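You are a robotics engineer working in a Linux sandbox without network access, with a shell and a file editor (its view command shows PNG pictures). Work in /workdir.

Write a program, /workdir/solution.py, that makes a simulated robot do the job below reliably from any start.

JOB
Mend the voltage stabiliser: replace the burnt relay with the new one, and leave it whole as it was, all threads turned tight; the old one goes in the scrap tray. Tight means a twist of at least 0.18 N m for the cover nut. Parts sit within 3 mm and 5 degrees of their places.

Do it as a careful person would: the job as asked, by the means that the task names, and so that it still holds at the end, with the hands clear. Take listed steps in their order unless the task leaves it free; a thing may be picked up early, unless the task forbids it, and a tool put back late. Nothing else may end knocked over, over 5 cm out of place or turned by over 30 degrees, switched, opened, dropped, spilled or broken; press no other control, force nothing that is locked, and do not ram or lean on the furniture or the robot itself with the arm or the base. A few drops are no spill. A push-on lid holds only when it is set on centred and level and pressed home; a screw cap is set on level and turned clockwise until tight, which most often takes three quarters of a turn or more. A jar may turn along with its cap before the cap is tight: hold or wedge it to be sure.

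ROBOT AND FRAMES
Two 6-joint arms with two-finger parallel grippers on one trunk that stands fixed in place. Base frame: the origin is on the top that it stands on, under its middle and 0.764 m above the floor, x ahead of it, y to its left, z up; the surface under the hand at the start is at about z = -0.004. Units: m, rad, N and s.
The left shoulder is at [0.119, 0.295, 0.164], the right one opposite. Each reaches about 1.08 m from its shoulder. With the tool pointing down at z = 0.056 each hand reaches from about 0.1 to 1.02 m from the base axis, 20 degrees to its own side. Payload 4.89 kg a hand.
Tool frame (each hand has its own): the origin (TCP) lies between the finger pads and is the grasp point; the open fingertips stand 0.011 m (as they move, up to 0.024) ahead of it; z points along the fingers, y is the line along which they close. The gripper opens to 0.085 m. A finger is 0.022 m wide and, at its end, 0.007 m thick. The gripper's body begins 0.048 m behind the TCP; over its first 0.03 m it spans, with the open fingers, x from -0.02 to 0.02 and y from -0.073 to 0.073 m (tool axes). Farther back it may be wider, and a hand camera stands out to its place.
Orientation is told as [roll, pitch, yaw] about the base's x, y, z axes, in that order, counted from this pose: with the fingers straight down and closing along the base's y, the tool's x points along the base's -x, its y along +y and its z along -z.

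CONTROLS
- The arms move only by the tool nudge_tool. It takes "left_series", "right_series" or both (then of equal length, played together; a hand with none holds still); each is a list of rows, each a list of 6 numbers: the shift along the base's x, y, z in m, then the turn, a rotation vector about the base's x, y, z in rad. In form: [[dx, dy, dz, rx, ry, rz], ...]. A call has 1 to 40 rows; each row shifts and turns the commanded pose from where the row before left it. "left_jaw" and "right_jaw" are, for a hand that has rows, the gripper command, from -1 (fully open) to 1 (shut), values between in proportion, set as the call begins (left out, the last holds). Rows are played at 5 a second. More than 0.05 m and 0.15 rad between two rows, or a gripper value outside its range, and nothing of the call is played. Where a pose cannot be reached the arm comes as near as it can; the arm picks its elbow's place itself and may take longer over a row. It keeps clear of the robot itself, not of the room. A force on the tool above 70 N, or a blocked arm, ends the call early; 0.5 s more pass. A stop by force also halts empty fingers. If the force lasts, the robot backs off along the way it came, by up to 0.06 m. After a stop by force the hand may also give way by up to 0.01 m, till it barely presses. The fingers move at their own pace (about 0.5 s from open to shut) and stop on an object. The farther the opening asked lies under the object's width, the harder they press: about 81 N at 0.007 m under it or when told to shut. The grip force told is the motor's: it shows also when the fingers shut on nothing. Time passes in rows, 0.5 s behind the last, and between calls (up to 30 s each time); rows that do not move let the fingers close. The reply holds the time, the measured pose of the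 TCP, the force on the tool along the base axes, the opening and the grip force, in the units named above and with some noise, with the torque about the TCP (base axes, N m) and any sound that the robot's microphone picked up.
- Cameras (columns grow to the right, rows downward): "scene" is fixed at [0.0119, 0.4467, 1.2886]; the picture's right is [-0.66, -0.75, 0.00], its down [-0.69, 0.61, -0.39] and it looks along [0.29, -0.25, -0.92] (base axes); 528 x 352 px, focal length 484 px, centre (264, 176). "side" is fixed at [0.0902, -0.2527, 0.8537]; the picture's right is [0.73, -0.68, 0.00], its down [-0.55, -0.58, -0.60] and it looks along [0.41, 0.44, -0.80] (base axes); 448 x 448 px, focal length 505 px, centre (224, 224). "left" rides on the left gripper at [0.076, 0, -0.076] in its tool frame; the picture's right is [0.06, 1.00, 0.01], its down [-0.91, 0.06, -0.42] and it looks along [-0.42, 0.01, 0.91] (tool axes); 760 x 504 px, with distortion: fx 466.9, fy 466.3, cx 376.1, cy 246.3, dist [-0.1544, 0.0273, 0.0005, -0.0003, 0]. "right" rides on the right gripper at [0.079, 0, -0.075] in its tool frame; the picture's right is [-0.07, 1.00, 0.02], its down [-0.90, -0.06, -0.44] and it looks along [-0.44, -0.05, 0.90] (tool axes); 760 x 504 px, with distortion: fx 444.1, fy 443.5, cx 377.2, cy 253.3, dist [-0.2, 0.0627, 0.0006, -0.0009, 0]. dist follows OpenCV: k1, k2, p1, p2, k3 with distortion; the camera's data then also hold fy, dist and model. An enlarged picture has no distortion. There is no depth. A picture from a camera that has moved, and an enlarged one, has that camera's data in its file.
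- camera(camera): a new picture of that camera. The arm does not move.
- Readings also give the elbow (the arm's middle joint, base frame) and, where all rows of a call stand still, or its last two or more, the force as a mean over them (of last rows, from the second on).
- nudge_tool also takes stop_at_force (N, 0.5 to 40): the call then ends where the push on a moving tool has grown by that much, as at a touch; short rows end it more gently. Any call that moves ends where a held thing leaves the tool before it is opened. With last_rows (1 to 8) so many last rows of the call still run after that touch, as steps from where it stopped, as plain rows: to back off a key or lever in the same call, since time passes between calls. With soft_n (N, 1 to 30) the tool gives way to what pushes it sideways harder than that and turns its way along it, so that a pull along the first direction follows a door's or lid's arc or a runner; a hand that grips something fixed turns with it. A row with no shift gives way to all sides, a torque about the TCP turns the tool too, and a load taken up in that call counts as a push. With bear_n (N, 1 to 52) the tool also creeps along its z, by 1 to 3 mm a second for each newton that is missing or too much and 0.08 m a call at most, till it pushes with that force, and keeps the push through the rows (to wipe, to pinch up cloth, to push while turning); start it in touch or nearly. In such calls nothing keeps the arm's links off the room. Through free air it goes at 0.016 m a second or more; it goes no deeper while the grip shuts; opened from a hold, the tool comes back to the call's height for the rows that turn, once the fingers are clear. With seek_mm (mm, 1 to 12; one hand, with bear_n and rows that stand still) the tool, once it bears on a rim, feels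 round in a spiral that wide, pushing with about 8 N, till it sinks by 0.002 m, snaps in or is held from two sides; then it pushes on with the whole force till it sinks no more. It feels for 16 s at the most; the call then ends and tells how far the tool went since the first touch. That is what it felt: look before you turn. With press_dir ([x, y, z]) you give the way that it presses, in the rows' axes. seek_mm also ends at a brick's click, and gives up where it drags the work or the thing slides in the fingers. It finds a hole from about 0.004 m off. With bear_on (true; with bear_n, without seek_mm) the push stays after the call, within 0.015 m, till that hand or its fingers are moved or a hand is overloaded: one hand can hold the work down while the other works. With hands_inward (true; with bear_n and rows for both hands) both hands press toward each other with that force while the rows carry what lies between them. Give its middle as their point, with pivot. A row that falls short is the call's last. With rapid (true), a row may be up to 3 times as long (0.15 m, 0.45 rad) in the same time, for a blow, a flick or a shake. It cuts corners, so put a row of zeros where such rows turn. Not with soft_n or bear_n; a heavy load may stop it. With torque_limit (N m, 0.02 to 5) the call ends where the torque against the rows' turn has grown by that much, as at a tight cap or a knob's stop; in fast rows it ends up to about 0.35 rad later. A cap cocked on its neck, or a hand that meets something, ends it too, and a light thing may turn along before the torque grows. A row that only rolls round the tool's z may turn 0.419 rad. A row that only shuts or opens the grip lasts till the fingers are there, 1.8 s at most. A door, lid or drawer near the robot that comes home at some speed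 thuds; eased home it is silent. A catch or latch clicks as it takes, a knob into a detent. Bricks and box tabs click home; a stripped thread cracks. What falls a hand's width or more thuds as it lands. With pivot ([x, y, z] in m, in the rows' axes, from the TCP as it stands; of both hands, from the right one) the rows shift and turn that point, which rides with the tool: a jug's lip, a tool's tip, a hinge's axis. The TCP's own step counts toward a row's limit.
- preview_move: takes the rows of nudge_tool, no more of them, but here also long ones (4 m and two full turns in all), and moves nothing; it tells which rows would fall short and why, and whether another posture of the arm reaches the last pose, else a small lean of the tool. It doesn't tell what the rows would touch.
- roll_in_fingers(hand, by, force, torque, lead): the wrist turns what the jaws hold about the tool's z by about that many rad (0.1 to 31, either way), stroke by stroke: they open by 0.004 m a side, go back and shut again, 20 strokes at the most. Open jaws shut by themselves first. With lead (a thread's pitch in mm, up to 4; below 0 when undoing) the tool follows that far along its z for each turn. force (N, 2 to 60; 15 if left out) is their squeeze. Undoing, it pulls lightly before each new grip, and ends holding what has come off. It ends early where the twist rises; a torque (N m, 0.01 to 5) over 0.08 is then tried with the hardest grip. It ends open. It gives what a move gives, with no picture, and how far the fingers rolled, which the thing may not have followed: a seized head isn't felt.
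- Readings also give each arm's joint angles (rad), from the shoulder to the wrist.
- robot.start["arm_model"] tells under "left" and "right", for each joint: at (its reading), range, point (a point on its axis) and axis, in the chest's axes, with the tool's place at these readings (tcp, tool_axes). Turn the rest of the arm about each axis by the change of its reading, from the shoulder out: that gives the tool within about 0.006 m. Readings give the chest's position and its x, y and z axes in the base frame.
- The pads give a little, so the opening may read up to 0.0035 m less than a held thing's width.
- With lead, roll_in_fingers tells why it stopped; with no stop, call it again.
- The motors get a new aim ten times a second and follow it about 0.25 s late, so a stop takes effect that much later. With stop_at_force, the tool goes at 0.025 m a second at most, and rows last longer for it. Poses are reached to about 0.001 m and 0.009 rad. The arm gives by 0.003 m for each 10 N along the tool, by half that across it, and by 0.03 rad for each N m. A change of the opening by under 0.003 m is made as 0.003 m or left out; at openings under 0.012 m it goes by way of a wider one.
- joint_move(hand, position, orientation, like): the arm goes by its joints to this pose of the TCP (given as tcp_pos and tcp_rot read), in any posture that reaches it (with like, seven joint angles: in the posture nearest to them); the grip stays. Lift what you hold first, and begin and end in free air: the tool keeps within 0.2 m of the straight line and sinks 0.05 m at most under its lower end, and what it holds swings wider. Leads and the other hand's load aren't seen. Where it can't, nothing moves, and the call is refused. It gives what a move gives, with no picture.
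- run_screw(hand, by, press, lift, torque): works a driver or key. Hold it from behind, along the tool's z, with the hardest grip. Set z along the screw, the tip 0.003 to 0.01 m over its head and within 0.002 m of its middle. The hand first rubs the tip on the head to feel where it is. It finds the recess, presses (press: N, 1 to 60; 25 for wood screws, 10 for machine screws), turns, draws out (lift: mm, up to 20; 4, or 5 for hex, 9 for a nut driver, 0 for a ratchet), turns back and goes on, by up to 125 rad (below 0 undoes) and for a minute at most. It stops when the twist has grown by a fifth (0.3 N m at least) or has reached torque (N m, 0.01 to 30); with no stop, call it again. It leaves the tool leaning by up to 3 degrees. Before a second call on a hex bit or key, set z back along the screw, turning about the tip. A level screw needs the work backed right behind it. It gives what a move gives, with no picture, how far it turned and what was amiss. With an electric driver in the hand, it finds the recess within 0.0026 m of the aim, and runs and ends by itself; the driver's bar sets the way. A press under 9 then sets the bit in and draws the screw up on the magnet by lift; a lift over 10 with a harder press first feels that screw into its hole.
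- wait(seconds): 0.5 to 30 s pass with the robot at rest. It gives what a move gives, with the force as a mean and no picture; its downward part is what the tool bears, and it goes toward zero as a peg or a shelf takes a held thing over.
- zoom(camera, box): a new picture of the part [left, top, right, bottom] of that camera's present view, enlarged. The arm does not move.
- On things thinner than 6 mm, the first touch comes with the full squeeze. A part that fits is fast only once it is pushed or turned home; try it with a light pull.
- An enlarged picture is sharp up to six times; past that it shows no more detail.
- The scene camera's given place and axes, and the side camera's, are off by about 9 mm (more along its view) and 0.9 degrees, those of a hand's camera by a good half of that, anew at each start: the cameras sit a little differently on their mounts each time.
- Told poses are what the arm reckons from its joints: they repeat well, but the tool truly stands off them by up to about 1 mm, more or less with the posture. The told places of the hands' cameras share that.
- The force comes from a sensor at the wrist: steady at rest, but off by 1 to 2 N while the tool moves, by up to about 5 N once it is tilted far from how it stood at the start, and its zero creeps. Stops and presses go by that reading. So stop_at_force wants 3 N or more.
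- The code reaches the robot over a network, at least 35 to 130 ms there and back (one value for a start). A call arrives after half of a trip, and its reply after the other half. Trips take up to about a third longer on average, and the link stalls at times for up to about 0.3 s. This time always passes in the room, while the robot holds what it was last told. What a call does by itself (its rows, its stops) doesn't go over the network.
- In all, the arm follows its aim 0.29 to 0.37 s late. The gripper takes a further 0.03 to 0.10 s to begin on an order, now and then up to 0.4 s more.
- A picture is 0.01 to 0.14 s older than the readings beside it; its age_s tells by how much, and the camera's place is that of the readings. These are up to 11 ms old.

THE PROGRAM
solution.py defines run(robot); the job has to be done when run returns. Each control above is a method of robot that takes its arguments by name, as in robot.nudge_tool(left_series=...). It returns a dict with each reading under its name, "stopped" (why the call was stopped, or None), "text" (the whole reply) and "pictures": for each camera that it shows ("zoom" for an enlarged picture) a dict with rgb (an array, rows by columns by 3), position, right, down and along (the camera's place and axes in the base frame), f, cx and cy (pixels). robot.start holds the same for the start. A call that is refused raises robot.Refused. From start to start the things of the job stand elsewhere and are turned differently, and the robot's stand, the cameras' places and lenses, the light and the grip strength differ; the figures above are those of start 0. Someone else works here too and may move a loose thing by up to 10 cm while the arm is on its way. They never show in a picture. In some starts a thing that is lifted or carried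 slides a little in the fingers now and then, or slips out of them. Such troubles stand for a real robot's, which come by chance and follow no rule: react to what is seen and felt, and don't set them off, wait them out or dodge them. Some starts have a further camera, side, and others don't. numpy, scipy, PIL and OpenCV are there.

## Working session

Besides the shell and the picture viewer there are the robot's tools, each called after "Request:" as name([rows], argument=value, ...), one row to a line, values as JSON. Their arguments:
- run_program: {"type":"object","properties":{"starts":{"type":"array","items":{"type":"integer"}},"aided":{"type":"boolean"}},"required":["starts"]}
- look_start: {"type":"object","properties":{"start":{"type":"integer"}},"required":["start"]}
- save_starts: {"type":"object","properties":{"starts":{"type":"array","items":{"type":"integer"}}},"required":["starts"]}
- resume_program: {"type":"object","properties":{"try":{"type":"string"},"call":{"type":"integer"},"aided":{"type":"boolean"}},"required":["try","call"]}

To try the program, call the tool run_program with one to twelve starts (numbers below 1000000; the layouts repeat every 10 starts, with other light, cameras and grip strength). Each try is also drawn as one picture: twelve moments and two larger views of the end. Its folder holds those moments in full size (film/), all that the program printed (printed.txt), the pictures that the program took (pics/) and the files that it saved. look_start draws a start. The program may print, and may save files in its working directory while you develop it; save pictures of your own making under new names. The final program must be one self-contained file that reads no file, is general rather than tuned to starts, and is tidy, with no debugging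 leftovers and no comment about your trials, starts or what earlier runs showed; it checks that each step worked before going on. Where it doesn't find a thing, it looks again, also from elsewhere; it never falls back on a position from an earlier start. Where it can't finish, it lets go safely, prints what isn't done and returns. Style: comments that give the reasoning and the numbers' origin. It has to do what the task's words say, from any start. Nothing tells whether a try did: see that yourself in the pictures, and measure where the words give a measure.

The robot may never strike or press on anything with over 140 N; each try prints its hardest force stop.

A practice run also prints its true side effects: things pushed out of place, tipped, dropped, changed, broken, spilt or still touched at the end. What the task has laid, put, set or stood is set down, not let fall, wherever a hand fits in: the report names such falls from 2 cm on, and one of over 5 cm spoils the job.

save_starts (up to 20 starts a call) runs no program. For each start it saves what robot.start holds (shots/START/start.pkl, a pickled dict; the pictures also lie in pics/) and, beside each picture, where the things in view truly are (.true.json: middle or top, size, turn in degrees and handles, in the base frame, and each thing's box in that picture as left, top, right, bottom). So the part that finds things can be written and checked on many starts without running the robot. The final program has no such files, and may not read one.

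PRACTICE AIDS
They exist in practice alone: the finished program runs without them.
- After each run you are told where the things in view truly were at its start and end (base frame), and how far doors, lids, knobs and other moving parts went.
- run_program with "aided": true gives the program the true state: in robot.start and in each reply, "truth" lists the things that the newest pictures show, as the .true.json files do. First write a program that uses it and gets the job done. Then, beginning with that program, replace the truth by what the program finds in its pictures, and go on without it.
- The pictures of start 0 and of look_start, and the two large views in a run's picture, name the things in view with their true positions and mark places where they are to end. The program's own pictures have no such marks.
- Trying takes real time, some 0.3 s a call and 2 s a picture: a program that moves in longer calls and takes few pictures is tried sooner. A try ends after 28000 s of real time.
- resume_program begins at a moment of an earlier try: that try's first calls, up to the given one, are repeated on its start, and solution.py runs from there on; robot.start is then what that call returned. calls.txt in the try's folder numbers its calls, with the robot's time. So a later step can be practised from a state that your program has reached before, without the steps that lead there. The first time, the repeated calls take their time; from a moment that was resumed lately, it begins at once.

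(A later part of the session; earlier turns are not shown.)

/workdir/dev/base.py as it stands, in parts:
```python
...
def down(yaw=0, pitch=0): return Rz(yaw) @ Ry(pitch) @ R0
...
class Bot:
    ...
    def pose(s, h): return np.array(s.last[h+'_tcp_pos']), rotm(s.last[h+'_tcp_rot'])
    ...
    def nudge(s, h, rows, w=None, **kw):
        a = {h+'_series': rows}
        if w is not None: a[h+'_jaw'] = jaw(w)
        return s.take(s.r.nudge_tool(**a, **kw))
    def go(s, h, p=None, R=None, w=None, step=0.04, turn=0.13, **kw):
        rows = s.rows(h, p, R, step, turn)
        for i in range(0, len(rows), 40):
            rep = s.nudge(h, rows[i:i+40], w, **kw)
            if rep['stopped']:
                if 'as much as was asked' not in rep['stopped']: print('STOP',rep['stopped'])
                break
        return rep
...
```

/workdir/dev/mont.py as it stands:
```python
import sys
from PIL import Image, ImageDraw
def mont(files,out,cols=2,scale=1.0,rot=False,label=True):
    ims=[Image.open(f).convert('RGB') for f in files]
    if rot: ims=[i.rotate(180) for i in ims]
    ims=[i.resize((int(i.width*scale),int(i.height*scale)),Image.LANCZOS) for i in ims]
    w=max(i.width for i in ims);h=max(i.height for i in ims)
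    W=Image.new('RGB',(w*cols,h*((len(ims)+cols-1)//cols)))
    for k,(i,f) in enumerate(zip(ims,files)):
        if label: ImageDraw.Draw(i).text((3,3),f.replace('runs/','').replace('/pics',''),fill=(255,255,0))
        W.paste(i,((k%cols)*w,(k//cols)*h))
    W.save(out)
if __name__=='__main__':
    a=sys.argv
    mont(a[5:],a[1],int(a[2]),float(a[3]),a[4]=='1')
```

Request:
run_program(starts=[0,1,5,8], aided=true)

```text
start 0: the program ran to its end; ended at 210 s after 102 calls; force stops 0; side effects: st chassis is still touched; st burnt is still touched; picture: runs/006_start0/film.png
truly, at the start (base frame, m): stabiliser chassis middle [0.413, 0.147, 0.042], turned -110.0 degrees; stabiliser cover middle [0.412, 0.147, 0.052], turned -110.0 degrees; new relay middle [0.314, -0.081, 0.009], turned -75.0 degrees; cover nut middle [0.451, 0.133, 0.084], turned -110.0 degrees; scrap top [0.364, 0.345, 0.0], turned -91.0 degrees; stabiliser leaflet middle [0.688, 0.032, 0.128], turned -90.0 degrees; scrap tray middle [0.364, 0.345, 0.01], turned -91.0 degrees; white lamp wire middle [0.777, 0.795, 0.206]
truly, at the end (base frame, m): stabiliser chassis middle [0.413, 0.145, 0.042], turned -110.0 degrees; stabiliser cover middle [0.407, -0.281, 0.045], turned -90.0 degrees; new relay middle [0.314, -0.081, 0.009], turned -75.0 degrees; cover nut middle [0.2, 0.021, 0.004], turned -44.0 degrees; burnt relay middle [0.384, 0.11, 0.067], turned -110.0 degrees; scrap top [0.364, 0.345, 0.0], turned -91.0 degrees; scrap tray middle [0.364, 0.345, 0.01], turned -91.0 degrees; stabiliser leaflet middle [0.688, 0.032, 0.128], turned -90.0 degrees
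.4, -9.3] T [-0.05, -0.05, -0.02] w 0.0328 gf 80.4 stop None
      L [-10.5, 0.2, 38.9] [0.417, 0.1817, 0.0869]
up t 192.2 p [0.3826, 0.1086, 0.056] r [-0.002, -0.255, 1.223] F [-0.8, -2.0, -16.0] T [-0.11, -0.04, -0.01] w 0.0328 gf 80.4 stop None
      L [-10.3, 0.1, 39.3] [0.417, 0.1817, 0.0869]
up t 193.6 p [0.3828, 0.1087, 0.057] r [-0.004, -0.25, 1.223] F [-0.5, -1.2, -21.3] T [-0.28, -0.05, -0.02] w 0.0328 gf 81.1 stop None
      L [-10.6, 2.3, 40.5] [0.4173, 0.1821, 0.0872]
up t 195.1 p [0.3827, 0.109, 0.0583] r [-0.004, -0.252, 1.223] F [-0.6, -1.4, -22.8] T [-0.23, -0.05, -0.01] w 0.0328 gf 80.1 stop None
      L [-10.2, 4.3, 41.2] [0.4176, 0.1828, 0.0875]
up t 196.5 p [0.3831, 0.1088, 0.0599] r [-0.002, -0.257, 1.227] F [0.5, 2.6, -25.5] T [-0.03, -0.11, 0.06] w 0.0328 gf 80.7 stop None
      L [-11.0, 7.7, 42.4] [0.418, 0.1833, 0.0879]
up t 197.9 p [0.3835, 0.1091, 0.0615] r [-0.004, -0.257, 1.225] F [1.9, 2.3, -25.7] T [-0.13, -0.14, 0.04] w 0.0328 gf 80.6 stop None
      L [-9.7, 9.3, 39.8] [0.4183, 0.1838, 0.0883]
up t 199.3 p [0.3839, 0.1091, 0.0632] r [-0.005, -0.255, 1.226] F [2.1, 2.0, -26.9] T [-0.13, -0.18, 0.03] w 0.0328 gf 80.6 stop None
      L [-9.4, 11.1, 40.9] [0.4186, 0.1843, 0.0887]
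up t 200.7 p [0.384, 0.1093, 0.0645] r [-0.005, -0.257, 1.226] F [3.0, 2.7, -28.8] T [-0.09, -0.17, 0.04] w 0.0328 gf 80.7 stop None
      L [-6.9, 12.8, 41.7] [0.4185, 0.1847, 0.0891]
up t 202.1 p [0.3842, 0.1095, 0.0657] r [-0.005, -0.258, 1.229] F [5.1, 5.4, -31.0] T [-0.01, -0.22, 0.15] w 0.0328 gf 81.4 stop None
      L [-6.1, 13.6, 41.6] [0.4188, 0.185, 0.0893]
up t 203.5 p [0.3845, 0.1095, 0.0667] r [-0.005, -0.257, 1.231] F [5.8, 5.8, -31.9] T [-0.04, -0.19, 0.23] w 0.0328 gf 81.0 stop None
      L [-5.8, 14.4, 42.3] [0.4192, 0.1854, 0.0892]
up t 204.9 p [0.3846, 0.1098, 0.0686] r [-0.005, -0.257, 1.232] F [6.2, 6.9, -32.8] T [-0.04, -0.22, 0.27] w 0.0328 gf 80.9 stop None
      L [-4.9, 15.2, 40.7] [0.4195, 0.1859, 0.0895]
up t 207.2 p [0.3829, 0.1079, 0.0799] r [-0.004, -0.258, 1.223] F [-0.5, 0.5, 0.0] T [-0.11, -0.07, 0.01] w 0.0328 gf 80.3 stop None
      L [-10.1, 3.5, 41.2] [0.4183, 0.1823, 0.0867]
   >> heard: pop
up t 209.5 p [0.3829, 0.1079, 0.0829] r [-0.002, -0.256, 1.224] F [-1.1, 0.3, -0.3] T [-0.07, -0.16, -0.03] w 0.0328 gf 80.7 stop None
      L [-10.1, 3.7, 41.1] [0.4183, 0.1823, 0.0867]
   TRUE burnt relay [0.384, 0.11, 0.067] -110.0 0 [0.045, 0.089]
   TRUE stabiliser chassis [0.413, 0.145, 0.042] -110.0 0 [-0.004, 0.088]

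start 1: the program ran to its end; ended at 188 s after 102 calls; force stops 0; side effects: st chassis is still touched; st burnt is still touched; picture: runs/006_start1/film.png
truly, at the start (base frame, m): stabiliser chassis middle [0.401, 0.114, 0.036], turned -83.0 degrees; stabiliser cover middle [0.401, 0.114, 0.046], turned -83.0 degrees; new relay middle [0.321, -0.072, 0.004], turned -105.0 degrees; cover nut middle [0.441, 0.118, 0.079], turned -109.0 degrees; scrap top [0.28, 0.369, -0.005], turned -70.0 degrees; stabiliser leaflet middle [0.661, 0.241, 0.123], turned -84.0 degrees; scrap tray middle [0.28, 0.369, 0.005], turned -70.0 degrees; white lamp wire middle [0.73, 0.823, 0.201]
truly, at the end (base frame, m): stabiliser chassis middle [0.402, 0.113, 0.036], turned -83.0 degrees; stabiliser cover middle [0.406, -0.279, 0.04], turned -90.0 degrees; new relay middle [0.321, -0.072, 0.004], turned -105.0 degrees; cover nut middle [0.2, 0.02, -0.001], turned 145.0 degrees; burnt relay middle [0.391, 0.069, 0.063], turned -84.0 degrees; scrap top [0.28, 0.369, -0.005], turned -70.0 degrees; scrap tray middle [0.28, 0.369, 0.005], turned -70.0 degrees; stabiliser leaflet middle [0.661, 0.241, 0.123], turned -84.0 degrees
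1453, 0.0814]
up t 171.8 p [0.3922, 0.0665, 0.0514] r [0.0, -0.257, 1.676] F [1.2, -1.6, -9.1] T [0.03, 0.01, 0.02] w 0.0329 gf 41.4 stop None
      L [-9.9, 1.5, 41.0] [0.3899, 0.1453, 0.0814]
up t 173.2 p [0.3922, 0.0665, 0.0515] r [0.0, -0.257, 1.676] F [1.8, -3.1, -15.8] T [0.05, 0.01, 0.02] w 0.0329 gf 41.7 stop None
      L [-10.1, 1.4, 41.0] [0.3899, 0.1453, 0.0814]
up t 174.5 p [0.3923, 0.0667, 0.0522] r [0.0, -0.253, 1.675] F [2.4, -2.7, -20.7] T [-0.05, 0.01, 0.04] w 0.0329 gf 41.8 stop None
      L [-10.5, 3.2, 42.3] [0.3898, 0.1457, 0.0816]
up t 175.8 p [0.3921, 0.0672, 0.0539] r [0.0, -0.253, 1.675] F [1.8, -2.1, -21.9] T [-0.11, -0.01, 0.01] w 0.0329 gf 41.3 stop None
      L [-11.5, 5.0, 41.8] [0.3897, 0.1465, 0.082]
up t 177.2 p [0.3925, 0.0669, 0.0568] r [-0.002, -0.256, 1.675] F [3.3, -0.3, -20.5] T [-0.01, 0.01, 0.0] w 0.0329 gf 41.3 stop None
      L [-7.9, 4.0, 40.1] [0.3899, 0.1465, 0.0821]
up t 178.6 p [0.3921, 0.0664, 0.0654] r [0.0, -0.258, 1.676] F [0.8, 0.0, 0.7] T [-0.06, 0.11, 0.0] w 0.0329 gf 41.3 stop None
      L [-6.8, 0.5, 38.2] [0.3899, 0.1453, 0.0814]
   >> heard: pop
up t 179.9 p [0.3921, 0.0665, 0.0672] r [0.0, -0.258, 1.676] F [1.1, -0.2, 0.5] T [-0.04, 0.16, 0.03] w 0.0329 gf 41.5 stop None
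      L [-6.8, 0.7, 37.4] [0.3899, 0.1453, 0.0814]
up t 181.2 p [0.3921, 0.0665, 0.0692] r [0.0, -0.258, 1.676] F [0.8, -0.4, 0.3] T [0.01, 0.1, 0.0] w 0.0329 gf 41.6 stop None
      L [-6.6, 0.7, 37.8] [0.39, 0.1453, 0.0814]
up t 182.6 p [0.3922, 0.0667, 0.0712] r [0.0, -0.258, 1.676] F [1.0, -0.6, 0.2] T [0.05, 0.13, 0.01] w 0.0329 gf 41.6 stop None
      L [-6.7, 0.6, 37.6] [0.39, 0.1453, 0.0814]
up t 183.9 p [0.392, 0.0668, 0.0734] r [0.0, -0.258, 1.676] F [0.4, -0.1, 0.2] T [-0.01, 0.05, 0.0] w 0.0329 gf 41.6 stop None
      L [-6.6, 0.8, 37.5] [0.39, 0.1453, 0.0814]
up t 185.3 p [0.392, 0.0664, 0.0756] r [0.0, -0.258, 1.676] F [0.4, -0.4, -0.1] T [0.02, 0.06, -0.01] w 0.0329 gf 41.6 stop None
      L [-6.7, 0.7, 37.8] [0.39, 0.1453, 0.0814]
up t 186.6 p [0.3919, 0.0665, 0.0773] r [0.0, -0.258, 1.676] F [0.3, -0.4, 0.2] T [0.02, 0.05, -0.02] w 0.0329 gf 41.4 stop None
      L [-6.9, 0.7, 37.6] [0.39, 0.1453, 0.0814]
up t 188.0 p [0.3922, 0.0663, 0.0794] r [0.0, -0.258, 1.676] F [0.4, -0.6, -0.1] T [0.04, 0.06, 0.0] w 0.0329 gf 42.0 stop None
      L [-6.7, 0.6, 37.7] [0.39, 0.1453, 0.0814]
   TRUE burnt relay [0.391, 0.069, 0.063] -84.0 0 [0.041, 0.084]
   TRUE stabiliser chassis [0.402, 0.113, 0.036] -83.0 0 [-0.009, 0.082]

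start 5: the program ran to its end; ended at 181 s after 102 calls; force stops 1, the hardest at 148 N; side effects: st burnt is still touched; picture: runs/006_start5/film.png
truly, at the start (base frame, m): stabiliser chassis middle [0.307, 0.16, 0.036], turned -71.0 degrees; stabiliser cover middle [0.307, 0.16, 0.046], turned -71.0 degrees; new relay middle [0.278, -0.096, 0.004], turned -49.0 degrees; cover nut middle [0.345, 0.172, 0.078], turned -154.0 degrees; scrap top [0.213, 0.376, -0.005], turned -70.0 degrees; stabiliser leaflet middle [0.521, 0.196, 0.123], turned -68.0 degrees; scrap tray middle [0.213, 0.376, 0.005], turned -70.0 degrees; white lamp wire middle [0.572, 0.853, 0.201]
truly, at the end (base frame, m): stabiliser chassis middle [0.308, 0.16, 0.036], turned -71.0 degrees; stabiliser cover middle [0.406, -0.281, 0.039], turned -90.0 degrees; new relay middle [0.278, -0.096, 0.004], turned -49.0 degrees; cover nut middle [0.2, 0.021, -0.001], turned 87.0 degrees; burnt relay middle [0.308, 0.116, 0.055], turned -71.0 degrees; scrap top [0.213, 0.376, -0.005], turned -70.0 degrees; scrap tray middle [0.213, 0.376, 0.005], turned -70.0 degrees; stabiliser leaflet middle [0.521, 0.196, 0.123], turned -68.0 degrees
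.02] w 0.0319 gf 57.7 stop None
      L [-6.3, 3.9, 39.8] [0.2909, 0.1887, 0.0806]
up t 168.8 p [0.3088, 0.1126, 0.0515] r [-0.003, -0.255, 1.903] F [3.7, 0.7, -24.9] T [-0.19, -0.14, -0.02] w 0.0319 gf 57.5 stop None
      L [-7.7, 5.4, 41.3] [0.2908, 0.1892, 0.0809]
up t 170.1 p [0.3087, 0.1126, 0.0528] r [-0.005, -0.255, 1.903] F [3.9, 0.7, -26.2] T [-0.11, -0.15, -0.03] w 0.0319 gf 57.1 stop None
      L [-7.9, 7.5, 42.6] [0.2904, 0.1898, 0.0813]
up t 171.3 p [0.3085, 0.1128, 0.0543] r [-0.005, -0.258, 1.903] F [2.6, 3.5, -28.1] T [-0.09, -0.2, -0.06] w 0.0319 gf 57.3 stop None
      L [-8.3, 9.7, 42.6] [0.2901, 0.1905, 0.0816]
up t 172.6 p [0.3085, 0.1133, 0.0565] r [-0.005, -0.26, 1.904] F [2.5, 4.7, -29.2] T [0.0, -0.16, -0.02] w 0.0319 gf 57.2 stop None
      L [-8.2, 11.4, 39.2] [0.2901, 0.1916, 0.0822]
up t 173.9 p [0.3084, 0.1137, 0.0577] r [-0.004, -0.258, 1.903] F [3.3, 4.7, -30.8] T [-0.02, -0.15, 0.0] w 0.0319 gf 57.5 stop None
      L [-10.5, 14.0, 41.6] [0.2898, 0.1918, 0.0823]
up t 175.7 p [0.3089, 0.1133, 0.0645] r [-0.004, -0.263, 1.902] F [0.0, 0.5, -0.1] T [-0.1, 0.0, 0.0] w 0.0319 gf 57.2 stop stopped in row 3 (left hand): the force on the tool passed i
      L [0.9, -0.3, 1.9] [0.2905, 0.1896, 0.0806]
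   >> heard: pop | stops so far: 1, the hardest at 148 N | stopped in row 3 (left hand): the force on the tool passed its limit at 148 N (the readings are from after the stop); the commanded pose is now the measured one
up t 176.9 p [0.3088, 0.1129, 0.0661] r [-0.004, -0.262, 1.902] F [-0.1, 0.4, -0.4] T [-0.07, 0.0, -0.03] w 0.0319 gf 57.4 stop None
      L [0.3, 0.2, 0.7] [0.2905, 0.1898, 0.0806]
   >> stops so far: 1, the hardest at 148 N
up t 178.2 p [0.309, 0.1128, 0.068] r [-0.004, -0.262, 1.902] F [0.0, 0.0, -0.6] T [0.01, 0.0, -0.01] w 0.0319 gf 57.8 stop None
      L [0.7, 0.2, 0.2] [0.2905, 0.1897, 0.0806]
   >> stops so far: 1, the hardest at 148 N
up t 179.5 p [0.309, 0.1129, 0.0698] r [-0.004, -0.262, 1.902] F [-0.2, 0.1, -0.9] T [0.01, -0.01, -0.02] w 0.0319 gf 57.2 stop None
      L [0.8, 0.0, 0.0] [0.2905, 0.1897, 0.0806]
   >> stops so far: 1, the hardest at 148 N
up t 180.8 p [0.309, 0.1129, 0.0715] r [-0.004, -0.262, 1.902] F [0.1, 0.0, -0.9] T [0.01, 0.03, -0.02] w 0.0319 gf 57.8 stop None
      L [0.7, 0.2, 0.0] [0.2905, 0.1897, 0.0806]
   >> stops so far: 1, the hardest at 148 N
   TRUE burnt relay [0.308, 0.116, 0.055] -71.0 0 [0.034, 0.076]
   TRUE stabiliser chassis [0.308, 0.16, 0.036] -71.0 0 [-0.009, 0.081]

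start 8: the program crashed; ended at 181 s after 76 calls; force stops 0; side effects: none; picture: runs/006_start8/film.png
truly, at the start (base frame, m): stabiliser chassis middle [0.45, 0.085, 0.044], turned -126.0 degrees; stabiliser cover middle [0.45, 0.085, 0.054], turned -126.0 degrees; new relay middle [0.305, -0.127, 0.012], turned -73.0 degrees; cover nut middle [0.482, 0.062, 0.086], turned 49.0 degrees; scrap top [0.432, 0.3, 0.003], turned -115.0 degrees; stabiliser leaflet middle [0.698, 0.003, 0.131], turned -85.0 degrees; scrap tray middle [0.432, 0.3, 0.014], turned -115.0 degrees
truly, at the end (base frame, m): stabiliser chassis middle [0.45, 0.085, 0.044], turned -127.0 degrees; stabiliser cover middle [0.451, 0.085, 0.054], turned -126.0 degrees; new relay middle [0.305, -0.127, 0.012], turned -73.0 degrees; cover nut middle [0.2, 0.02, 0.007], turned -47.0 degrees; scrap top [0.432, 0.3, 0.003], turned -115.0 degrees; stabiliser leaflet middle [0.698, 0.003, 0.131], turned -85.0 degrees; scrap tray middle [0.432, 0.3, 0.014], turned -115.0 degrees
one
   TRUE cover nut [0.482, 0.061, 0.091] -116.0 0 [0.083, 0.099]
   TRUE stabiliser chassis [0.45, 0.085, 0.044] -126.0 0 [-0.001, 0.089]
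roll t 139.2 p [0.4824, 0.0614, 0.1155] r [-0.002, 0.007, -2.913] F [0.5, 0.3, 0.4] T [-0.02, 0.05, -0.02] w 0.024 gf 90.8 stop it has come off its thread and is still held
   >> fingers rolled: -9.25 | strokes: 4 | stopped: it has come off its thread and is still held
   TRUE cover nut [0.482, 0.061, 0.127] 56.0 1 [0.119, 0.136]
nut down t 147.2 p [0.2001, 0.0201, 0.0246] r [0.004, -0.002, 1.569] F [0.5, 0.3, 1.2] T [-0.04, 0.08, 0.01] w 0.024 gf 90.7 stop stopped in row 7 (right hand): the force on the tool changed
   TRUE cover nut [0.2, 0.02, 0.007] -47.0 0 [-0.001, 0.015]
  fine t 156.3 p [0.4452, 0.0887, 0.1049] r [0.007, -0.003, 0.927] F [0.6, 0.5, 0.9] T [-0.06, 0.08, 0.01] w 0.0405 gf 0.1 stop None
  fine t 157.4 p [0.4449, 0.0889, 0.106] r [-0.003, 0.002, 0.927] F [0.5, 0.5, 0.8] T [-0.07, 0.07, 0.0] w 0.0405 gf 0.1 stop None
handle t 159.3 p [0.4451, 0.0887, 0.106] r [-0.004, 0.002, 0.923] F [0.9, -0.1, 0.4] T [-0.09, -0.02, 0.02] w 0.0133 gf 90.6 stop None
  centre t 160.6 p [0.4451, 0.0886, 0.106] r [-0.004, 0.002, 0.923] F [0.7, -0.2, 0.5] T [0.05, -0.01, 0.02] w 0.0133 gf 90.0 stop None
STOP stopped in row 5 (right hand): the held thing left the tool; the commanded pose is now the measured one
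lifted t 162.1 p [0.4451, 0.0885, 0.1667] r [-0.004, 0.0, 0.921] F [-0.1, 0.3, 0.8] T [-0.03, -0.01, -0.01] w 0.0 gf 61.5 stop stopped in row 5 (right hand): the held thing left the tool;
   TRUE stabiliser cover [0.451, 0.085, 0.054] -126.0 0 [0.005, 0.102]
   TRUE stabiliser cover [0.451, 0.085, 0.054] -126.0 0 [0.005, 0.102]
cover down t 169.7 p [0.4006, -0.2801, 0.0861] r [-0.004, 0.002, 1.568] F [-0.1, 0.6, 1.1] T [-0.06, -0.01, 0.01] w 0.0 gf 61.6 stop None
Traceback (most recent call last):
  File "solution.py", line 132, in run
    b.go(h,at(0.02,0,0.15),Rh); b.cam(h); a,at=frame(); tr('burnt relay','stabiliser chassis')
                                                        ~~^^^^^^^^^^^^^^^^^^^^^^^^^^^^^^^^^^^^
  File "solution.py", line 83, in tr
    for n in names: t=T[n]; print('   TRUE',n,t['centre'],t['yaw'],t['tilt'],t['foot_top_z'])
                      ~^^^
KeyError: 'burnt relay'
```

```bash
cd /workdir; cut -c1-200 runs/006_start0/printed.txt
```

```text
touch t 27.5 p [0.3998, -0.2799, 0.0065] r [0.0, -0.002, 2.401] F [0.3, 0.1, 1.2] T [0.0, 0.03, 0.02] w 0.0853 gf 0.1 stop stopped in row 10 (right hand): the force on the tool change
   TRUE cover nut [0.451, 0.133, 0.084] -110.0 0 [0.076, 0.092]
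  fine t 39.4 p [0.4504, 0.1336, 0.1018] r [0.002, -0.002, -0.349] F [0.0, -0.1, 0.6] T [-0.01, 0.01, 0.01] w 0.036 gf 0.0 stop None
  fine t 40.6 p [0.4512, 0.1328, 0.1029] r [-0.007, 0.0, -0.349] F [-0.3, -0.2, 0.3] T [0.02, -0.04, 0.01] w 0.036 gf 0.1 stop None
grip t 42.4 p [0.4511, 0.1324, 0.103] r [-0.007, 0.0, -0.349] F [-2.3, -4.8, 2.7] T [0.16, 0.17, 0.0] w 0.0252 gf 80.7 stop None
  centre t 43.8 p [0.451, 0.1323, 0.1029] r [-0.002, -0.002, -0.349] F [3.8, 3.1, -0.2] T [-0.33, 0.15, -0.02] w 0.0252 gf 80.8 stop None
roll -1.79 t 47.5 p [0.4503, 0.1318, 0.1024] r [-0.004, -0.002, -2.147] F [-0.3, -0.3, -0.1] T [0.03, -0.05, -0.01] w 0.0356 gf 0.1 stop None
roll 5.80 t 52.3 p [0.4498, 0.1322, 0.1035] r [-0.005, -0.002, -2.635] F [-1.9, 1.8, 0.7] T [-0.04, 0.09, 0.0] w 0.0245 gf 39.0 stop None
roll -5.79 t 56.8 p [0.4503, 0.1316, 0.1028] r [-0.005, -0.004, -2.14] F [-0.5, -0.2, 0.2] T [0.03, -0.06, 0.01] w 0.0356 gf 0.1 stop None
roll 5.80 t 61.5 p [0.4494, 0.1323, 0.1038] r [-0.007, -0.001, -2.627] F [-2.2, 1.8, 0.6] T [0.0, -0.02, -0.02] w 0.0245 gf 38.0 stop None
roll -5.80 t 66.0 p [0.4503, 0.1314, 0.1041] r [-0.005, -0.004, -2.147] F [-0.3, -0.2, 0.0] T [0.04, -0.04, 0.01] w 0.0353 gf 0.0 stop None
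roll 5.80 t 70.8 p [0.4495, 0.132, 0.105] r [-0.005, -0.004, -2.637] F [-2.8, 2.2, 0.3] T [0.03, -0.07, -0.01] w 0.0245 gf 38.9 stop None
roll -5.79 t 75.2 p [0.4503, 0.1313, 0.1054] r [-0.003, -0.002, -2.142] F [0.0, 0.0, 0.2] T [0.0, 0.01, 0.0] w 0.0353 gf 0.0 stop None
roll 5.80 t 80.0 p [0.4498, 0.132, 0.1062] r [-0.007, -0.005, -2.628] F [-2.6, 1.8, 0.6] T [0.03, -0.06, -0.03] w 0.0245 gf 38.5 stop None
roll -5.80 t 84.4 p [0.4505, 0.1312, 0.1056] r [-0.009, -0.002, -2.138] F [-0.2, -0.2, 0.1] T [0.01, -0.02, 0.02] w 0.0353 gf 0.1 stop None
roll 5.80 t 89.2 p [0.4499, 0.132, 0.1065] r [-0.007, -0.002, -2.626] F [-2.1, 2.3, 0.2] T [-0.14, 0.03, -0.03] w 0.0245 gf 38.6 stop None
roll -5.80 t 93.6 p [0.4502, 0.1314, 0.1067] r [-0.007, -0.003, -2.145] F [0.0, -0.1, 0.1] T [0.0, -0.01, 0.01] w 0.0356 gf 0.2 stop None
roll 5.80 t 98.4 p [0.4498, 0.132, 0.108] r [-0.007, -0.003, -2.625] F [-2.3, 1.8, 0.0] T [0.04, 0.01, -0.02] w 0.0245 gf 38.7 stop None
   TRUE cover nut [0.451, 0.132, 0.09] 77.0 0 [0.081, 0.098]
   TRUE stabiliser chassis [0.413, 0.147, 0.042] -110.0 0 [-0.004, 0.088]
roll t 130.4 p [0.4509, 0.1326, 0.1138] r [0.002, -0.005, -2.969] F [-0.3, -0.4, -0.8] T [0.04, -0.07, 0.01] w 0.0245 gf 80.3 stop it has come off its thread and is still held
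   >> fingers rolled: -5.934 | strokes: 3 | stopped: it has come off its thread and is still held
   TRUE cover nut [0.45, 0.132, 0.125] 56.0 0 [0.117, 0.133]
nut down t 138.5 p [0.1996, 0.0202, 0.0224] r [-0.002, 0.0, 1.567] F [0.1, -0.5, 1.1] T [0.09, -0.01, 0.0] w 0.0245 gf 80.6 stop stopped in row 7 (right hand): the force on the tool changed
   TRUE cover nut [0.2, 0.021, 0.004] -44.0 0 [-0.004, 0.012]
  fine t 147.8 p [0.4072, 0.1489, 0.1044] r [-0.001, 0.002, 1.216] F [0.0, -0.3, 0.2] T [0.04, -0.02, 0.01] w 0.04 gf 0.0 stop None
  fine t 148.9 p [0.4071, 0.1488, 0.1041] r [0.004, -0.007, 1.224] F [0.0, 0.2, 0.3] T [-0.04, -0.03, 0.0] w 0.04 gf 0.1 stop None
handle t 150.7 p [0.4077, 0.1497, 0.1042] r [0.002, -0.009, 1.222] F [-0.7, 0.0, 2.5] T [-0.29, -0.12, -0.05] w 0.0133 gf 81.0 stop None
  centre t 152.1 p [0.4077, 0.1497, 0.1042] r [0.002, -0.009, 1.222] F [-0.5, -0.2, 1.6] T [-0.23, -0.01, -0.06] w 0.0133 gf 80.7 stop None
lifted t 154.4 p [0.4072, 0.1493, 0.2042] r [0.004, -0.007, 1.224] F [-0.5, -0.3, -1.9] T [0.03, -0.08, -0.01] w 0.0133 gf 80.4 stop None
   TRUE stabiliser cover [0.413, 0.146, 0.152] -110.0 0 [0.102, 0.202]
   TRUE stabiliser cover [0.407, -0.282, 0.056] -90.0 1 [0.005, 0.106]
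cover down t 161.5 p [0.401, -0.2799, 0.0973] r [0.0, -0.009, 1.569] F [-0.3, -0.4, -0.1] T [0.02, -0.14, 0.02] w 0.0133 gf 80.8 stop stopped in row 8 (right hand): the force on the tool changed
   TRUE burnt relay [0.384, 0.111, 0.04] -110.0 0 [0.018, 0.062]
   TRUE stabiliser chassis [0.413, 0.147, 0.042] -110.0 0 [-0.004, 0.088]
  fine t 175.4 p [0.3832, 0.1088, 0.0554] r [0.002, -0.263, 1.223] F [-0.8, -0.1, 0.1] T [-0.03, -0.13, 0.01] w 0.0479 gf 0.1 stop None
  fine t 176.6 p [0.3827, 0.1084, 0.0554] r [-0.002, -0.257, 1.223] F [-0.7, 0.3, 0.1] T [-0.06, -0.11, 0.0] w 0.0479 gf 0.0 stop None
L above t 180.4 p [0.4369, 0.2388, 0.2021] r [0.002, -0.166, -1.918] F [0.1, 0.1, 0.2] T [-0.04, 0.01, 0.02] w 0.0 gf 64.7 stop None
L near t 182.2 p [0.4172, 0.182, 0.0938] r [-0.003, -0.172, -1.918] F [-0.1, 0.1, 0.3] T [-0.01, -0.05, 0.02] w 0.0 gf 64.6 stop None
L touch t 184.1 p [0.4168, 0.182, 0.0869] r [-0.002, -0.172, -1.918] F [0.0, -0.3, 0.9] T [0.02, -0.08, 0.04] w 0.0 gf 64.6 stop stopped in row 6 (left hand): the force on the tool changed 
[0.41713179 0.18174245 0.08165403]
L bear t 185.9 p [0.4169, 0.1817, 0.0869] r [0.0, -0.169, -1.918] F [-12.0, 1.0, 40.1] T [0.23, 0.04, 0.08] w 0.0 gf 64.6 stop None
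grip old t 188.0 p [0.3826, 0.1085, 0.056] r [-0.002, -0.257, 1.223] F [-2.3, 0.4, 1.0] T [-0.08, -0.04, 0.0] w 0.0328 gf 80.5 stop None
up t 189.4 p [0.3826, 0.1085, 0.056] r [-0.002, -0.257, 1.223] F [-0.4, 0.5, -4.2] T [-0.05, -0.07, 0.0] w 0.0328 gf 81.1 stop None
      L [-11.5, 0.8, 39.7] [0.417, 0.1817, 0.0869]
up t 190.8 p [0.3826, 0.1085, 0.056] r [-0.002, -0.257, 1.223] F [-0.8, -1.4, -9.3] T [-0.05, -0.05, -0.02] w 0.0328 gf 80.4 stop None
      L [-10.5, 0.2, 38.9] [0.417, 0.1817, 0.0869]
up t 192.2 p [0.3826, 0.1086, 0.056] r [-0.002, -0.255, 1.223] F [-0.8, -2.0, -16.0] T [-0.11, -0.04, -0.01] w 0.0328 gf 80.4 stop None
      L [-10.3, 0.1, 39.3] [0.417, 0.1817, 0.0869]
up t 193.6 p [0.3828, 0.1087, 0.057] r [-0.004, -0.25, 1.223] F [-0.5, -1.2, -21.3] T [-0.28, -0.05, -0.02] w 0.0328 gf 81.1 stop None
      L [-10.6, 2.3, 40.5] [0.4173, 0.1821, 0.0872]
up t 195.1 p [0.3827, 0.109, 0.0583] r [-0.004, -0.252, 1.223] F [-0.6, -1.4, -22.8] T [-0.23, -0.05, -0.01] w 0.0328 gf 80.1 stop None
      L [-10.2, 4.3, 41.2] [0.4176, 0.1828, 0.0875]
up t 196.5 p [0.3831, 0.1088, 0.0599] r [-0.002, -0.257, 1.227] F [0.5, 2.6, -25.5] T [-0.03, -0.11, 0.06] w 0.0328 gf 80.7 stop None
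      L [-11.0, 7.7, 42.4] [0.418, 0.1833, 0.0879]
up t 197.9 p [0.3835, 0.1091, 0.0615] r [-0.004, -0.257, 1.225] F [1.9, 2.3, -25.7] T [-0.13, -0.14, 0.04] w 0.0328 gf 80.6 stop None
      L [-9.7, 9.3, 39.8] [0.4183, 0.1838, 0.0883]
up t 199.3 p [0.3839, 0.1091, 0.0632] r [-0.005, -0.255, 1.226] F [2.1, 2.0, -26.9] T [-0.13, -0.18, 0.03] w 0.0328 gf 80.6 stop None
      L [-9.4, 11.1, 40.9] [0.4186, 0.1843, 0.0887]
up t 200.7 p [0.384, 0.1093, 0.0645] r [-0.005, -0.257, 1.226] F [3.0, 2.7, -28.8] T [-0.09, -0.17, 0.04] w 0.0328 gf 80.7 stop None
      L [-6.9, 12.8, 41.7] [0.4185, 0.1847, 0.0891]
up t 202.1 p [0.3842, 0.1095, 0.0657] r [-0.005, -0.258, 1.229] F [5.1, 5.4, -31.0] T [-0.01, -0.22, 0.15] w 0.0328 gf 81.4 stop None
      L [-6.1, 13.6, 41.6] [0.4188, 0.185, 0.0893]
up t 203.5 p [0.3845, 0.1095, 0.0667] r [-0.005, -0.257, 1.231] F [5.8, 5.8, -31.9] T [-0.04, -0.19, 0.23] w 0.0328 gf 81.0 stop None
      L [-5.8, 14.4, 42.3] [0.4192, 0.1854, 0.0892]
up t 204.9 p [0.3846, 0.1098, 0.0686] r [-0.005, -0.257, 1.232] F [6.2, 6.9, -32.8] T [-0.04, -0.22, 0.27] w 0.0328 gf 80.9 stop None
      L [-4.9, 15.2, 40.7] [0.4195, 0.1859, 0.0895]
up t 207.2 p [0.3829, 0.1079, 0.0799] r [-0.004, -0.258, 1.223] F [-0.5, 0.5, 0.0] T [-0.11, -0.07, 0.01] w 0.0328 gf 80.3 stop None
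      L [-10.1, 3.5, 41.2] [0.4183, 0.1823, 0.0867]
   >> heard: pop
up t 209.5 p [0.3829, 0.1079, 0.0829] r [-0.002, -0.256, 1.224] F [-1.1, 0.3, -0.3] T [-0.07, -0.16, -0.03] w 0.0328 gf 80.7 stop None
      L [-10.1, 3.7, 41.1] [0.4183, 0.1823, 0.0867]
   TRUE burnt relay [0.384, 0.11, 0.067] -110.0 0 [0.045, 0.089]
   TRUE stabiliser chassis [0.413, 0.145, 0.042] -110.0 0 [-0.004, 0.088]
```

```bash
cd /workdir && cat > dev/exp2.py <<'E'
Z=[0]*6
def V(*a): return np.array(a,float)
def run(robot):
    b = Bot(robot); T = b.truth; h='right'
    np.set_printoptions(precision=2,suppress=True,linewidth=200)
    cp,cR=b.pose(h)
    def play(rows,tag,**kw):
        nonlocal cp,cR
        r=b.nudge(h,[list(map(float,x)) for x in rows],**kw)
        for x in rows: cp=cp+np.array(x[:3]); cR=Rot.from_rotvec(x[3:]).as_matrix()@cR
        p,R=b.pose(h); print(tag,r['clock'],(p-cp)*1000,Rot.from_matrix(R@cR.T).as_rotvec()*1000)
    d=V(0.4,-0.1,0.2)-cp
    play([np.r_[d/8,0,0,0.1]]*8,'fast')
    for i in range(3): play([Z]*2,'still2')
    play([Z]*10,'still10')
    for i in range(5): play([[0.0003,0,0,0,0,0],Z],'x+.3')
    for i in range(5): play([[-0.0003,0,0,0,0,0],Z],'x-.3')
    for i in range(3): play([[0,0,-0.002,0,0,0]]*5,'down10')
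    for i in range(2): play([[0,0,0.002,0,0,0]]*5,'up10')
    for i in range(3): play([[0,0,-0.002,0,0,0]]*5,'down10 saf',stop_at_force=5)
    for i in range(2): play([[0,0,0.002,0,0,0]]*5,'up10')
    for i in range(3): play([[0,0,-0.001,0,0,0]]*10,'down10 slow')
    play([[0.01,0.01,0.01,0,0,0]]*3,'diag')
    for i in range(3): play([[0,0,-0.001,0,0,0]]*10,'down10 slow saf',stop_at_force=5)
    play([[0.01,-0.01,0.01,0,0,0]]*3,'diag')
    for i in range(3): play([[0,0,-0.01,0,0,0]]*2,'down20 fast')
    tray=V(*T['scrap tray']['centre'])
    b.go(h,[0.4,0.1,0.2],down(1.57))
    for yaw in (1.57,2.3,3.0):
        for lean in (0,-0.5):
            p,R=b.pose(h); g=V(tray[0],tray[1],0.05)
            r=robot.preview_move(right_series=[list(map(float,np.r_[g-p,Rot.from_matrix(down(yaw,lean)@R.T).as_rotvec()]))])
            print(yaw,lean,{k:v for k,v in r.items() if k not in('truth',)})
E
cat dev/base.py dev/exp2.py > solution.py
```

```text
(no output)
```

Request:
run_program(starts=[4], aided=true)

```text
start 4: the program ran to its end; ended at 63 s after 43 calls; force stops 0; side effects: none; picture: runs/007_start4/film.png
truly, at the start (base frame, m): stabiliser chassis middle [0.322, 0.217, 0.045], turned -115.0 degrees; stabiliser cover middle [0.322, 0.217, 0.055], turned -115.0 degrees; new relay middle [0.281, -0.044, 0.011], turned -95.0 degrees; cover nut middle [0.36, 0.199, 0.088], turned -115.0 degrees; scrap top [0.202, 0.388, 0.001], turned -91.0 degrees; white lamp wire middle [0.659, 0.898, 0.207]; stabiliser leaflet middle [0.642, 0.111, 0.13], turned -64.0 degrees; scrap tray middle [0.202, 0.388, 0.013], turned -91.0 degrees
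truly, at the end (base frame, m): stabiliser chassis middle [0.322, 0.217, 0.045], turned -115.0 degrees; stabiliser cover middle [0.322, 0.217, 0.055], turned -115.0 degrees; new relay middle [0.281, -0.044, 0.011], turned -95.0 degrees; cover nut middle [0.36, 0.199, 0.088], turned -115.0 degrees; scrap top [0.202, 0.388, 0.001], turned -91.0 degrees; stabiliser leaflet middle [0.642, 0.111, 0.13], turned -64.0 degrees; scrap tray middle [0.202, 0.388, 0.013], turned -91.0 degrees; white lamp wire middle [0.659, 0.898, 0.207]
f 49.5 [ 0.4 -0.5  0.1] [ 1.41  0.02 -1.  ]
down10 slow saf 52.2 [ 0.7 -0.5  0.1] [ 1.41  0.02 -1.  ]
down10 slow saf 55.0 [ 0.5 -0.4 -0.3] [ 1.41  0.02 -1.  ]
diag 56.3 [ 0.3  0.  -0. ] [ 1.41  0.02 -1.  ]
down20 fast 57.5 [-0.2  0.   0.2] [ 1.41  0.02 -1.  ]
down20 fast 58.6 [-0.3  0.1  0.3] [ 1.41  0.02 -1.  ]
down20 fast 59.7 [-0.1  0.1 -0. ] [ 1.41  0.02 -1.  ]
1.57 0 {'stopped': None, 'text': 'right hand would fall short: row 1 (row 1: the arm would meet the other arm; short by 0.165 m and 0.0 rad; no clear posture reaches the last pose from here)', 'right hand would fall short': 'row 1 (row 1: the arm would meet the other arm; short by 0.165 m and 0.0 rad; no clear posture reaches the last pose from here)', 'pictures': {}}
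1.57 -0.5 {'stopped': None, 'text': 'right hand would fall short: row 1 (row 1: the arm would meet the other arm; short by 0.157 m and 0.209 rad; no clear posture reaches the last pose from here)', 'right hand would fall short': 'row 1 (row 1: the arm would meet the other arm; short by 0.157 m and 0.209 rad; no clear posture reaches the last pose from here)', 'pictures': {}}
2.3 0 {'stopped': None, 'text': 'right hand would fall short: row 1 (row 1: the arm would meet the other arm; short by 0.141 m and 0.262 rad; no clear posture reaches the last pose from here)', 'right hand would fall short': 'row 1 (row 1: the arm would meet the other arm; short by 0.141 m and 0.262 rad; no clear posture reaches the last pose from here)', 'pictures': {}}
2.3 -0.5 {'stopped': None, 'text': 'right hand would fall short: row 1 (row 1: the arm would meet the other arm; short by 0.122 m and 0.297 rad; no clear posture reaches the last pose from here)', 'right hand would fall short': 'row 1 (row 1: the arm would meet the other arm; short by 0.122 m and 0.297 rad; no clear posture reaches the last pose from here)', 'pictures': {}}
3.0 0 {'stopped': None, 'text': 'right hand would fall short: row 1 (row 1: the arm would meet the other arm; short by 0.127 m and 0.489 rad; no clear posture reaches the last pose from here; it does with the tool turned by [0.07, 0.524, 0.0] rad about the base axes)', 'right hand would fall short': 'row 1 (row 1: the arm would meet the other arm; short by 0.127 m and 0.489 rad; no clear posture reaches the last pose from here; it does with the tool turned by [0.07, 0.524, 0.0] rad about the base axes)', 'pictures': {}}
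3.0 -0.5 {'stopped': None, 'text': 'every row is in reach', 'every row is in reach': '', 'pictures': {}}
```

```bash
cd /workdir && head -36 runs/007_start4/printed.txt
```

```text
fast 2.3 [-0.8 -0.1 -0.4] [-0.67 -2.13  1.  ]
still2 3.5 [-0.3 -0.4 -0.2] [ 1.41  0.02 -1.  ]
still2 4.6 [-0.3 -0.4 -0.2] [ 1.41  0.02 -1.  ]
still2 5.7 [-0.3 -0.4 -0.2] [ 1.41  0.02 -1.  ]
still10 8.4 [-0.3 -0.4 -0.2] [ 1.41  0.02 -1.  ]
x+.3 9.6 [ 0.2  0.1 -0.3] [ 1.41  0.02 -1.  ]
x+.3 10.7 [-0.2  0.1 -0.2] [ 1.41  0.02 -1.  ]
x+.3 11.8 [-0.5  0.1 -0.3] [ 1.41  0.02 -1.  ]
x+.3 12.9 [-0.8  0.1 -0.2] [ 1.41  0.02 -1.  ]
x+.3 14.1 [ 0.7 -0.3 -0.3] [ 1.41  0.02 -1.  ]
x-.3 15.2 [ 0.9 -0.3 -0.3] [ 1.41  0.02 -1.  ]
x-.3 16.4 [-0.3  0.1 -0.4] [ 1.41  0.02 -1.  ]
x-.3 17.5 [-0.   0.1 -0.4] [ 1.41  0.02 -1.  ]
x-.3 18.7 [ 0.4  0.1 -0.4] [ 1.41  0.02 -1.  ]
x-.3 19.8 [ 0.7  0.1 -0.4] [ 1.41  0.02 -1.  ]
down10 21.6 [-0.3 -0.5 -0.3] [ 1.41  0.02 -1.  ]
down10 23.3 [-0.2 -0.3  0.5] [ 1.41  0.02 -1.  ]
down10 25.1 [ 0.2 -0.3 -0.6] [ 1.41  0.02 -1.  ]
up10 26.8 [ 0.1 -0.5  0.1] [ 1.41  0.02 -1.  ]
up10 28.5 [ 0.3 -0.4 -0.5] [ 1.41  0.02 -1.  ]
down10 saf 30.3 [ 0.6 -0.2  0.1] [ 1.41  0.02 -1.  ]
down10 saf 32.0 [ 0.7 -0.1 -0.2] [ 1.41  0.02 -1.  ]
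down10 saf 33.7 [-0.4 -0.5  0.1] [ 1.41  0.02 -1.  ]
up10 35.5 [-0.  -0.6  0.2] [ 1.41  0.02 -1.  ]
up10 37.2 [-0.  -0.4  0.2] [ 1.41  0.02 -1.  ]
down10 slow 40.0 [ 0.2 -0.4  0.1] [ 1.41  0.02 -1.  ]
down10 slow 42.7 [ 0.1 -0.7  0.1] [ 1.41  0.02 -1.  ]
down10 slow 45.4 [ 0.7 -0.1  0.5] [ 1.41  0.02 -1.  ]
diag 46.7 [ 0.4 -0.2 -0.3] [-0.72  0.7  -1.  ]
down10 slow saf 49.5 [ 0.4 -0.5  0.1] [ 1.41  0.02 -1.  ]
down10 slow saf 52.2 [ 0.7 -0.5  0.1] [ 1.41  0.02 -1.  ]
down10 slow saf 55.0 [ 0.5 -0.4 -0.3] [ 1.41  0.02 -1.  ]
diag 56.3 [ 0.3  0.  -0. ] [ 1.41  0.02 -1.  ]
down20 fast 57.5 [-0.2  0.   0.2] [ 1.41  0.02 -1.  ]
down20 fast 58.6 [-0.3  0.1  0.3] [ 1.41  0.02 -1.  ]
down20 fast 59.7 [-0.1  0.1 -0. ] [ 1.41  0.02 -1.  ]
```

```bash
cd /workdir && python3 dev/mont.py tmp/a.png 4 0.52 0 $(ls runs/006_start5/pics/*_right.png | grep -v 000_ | head -20)
```

```text
(no output)
```

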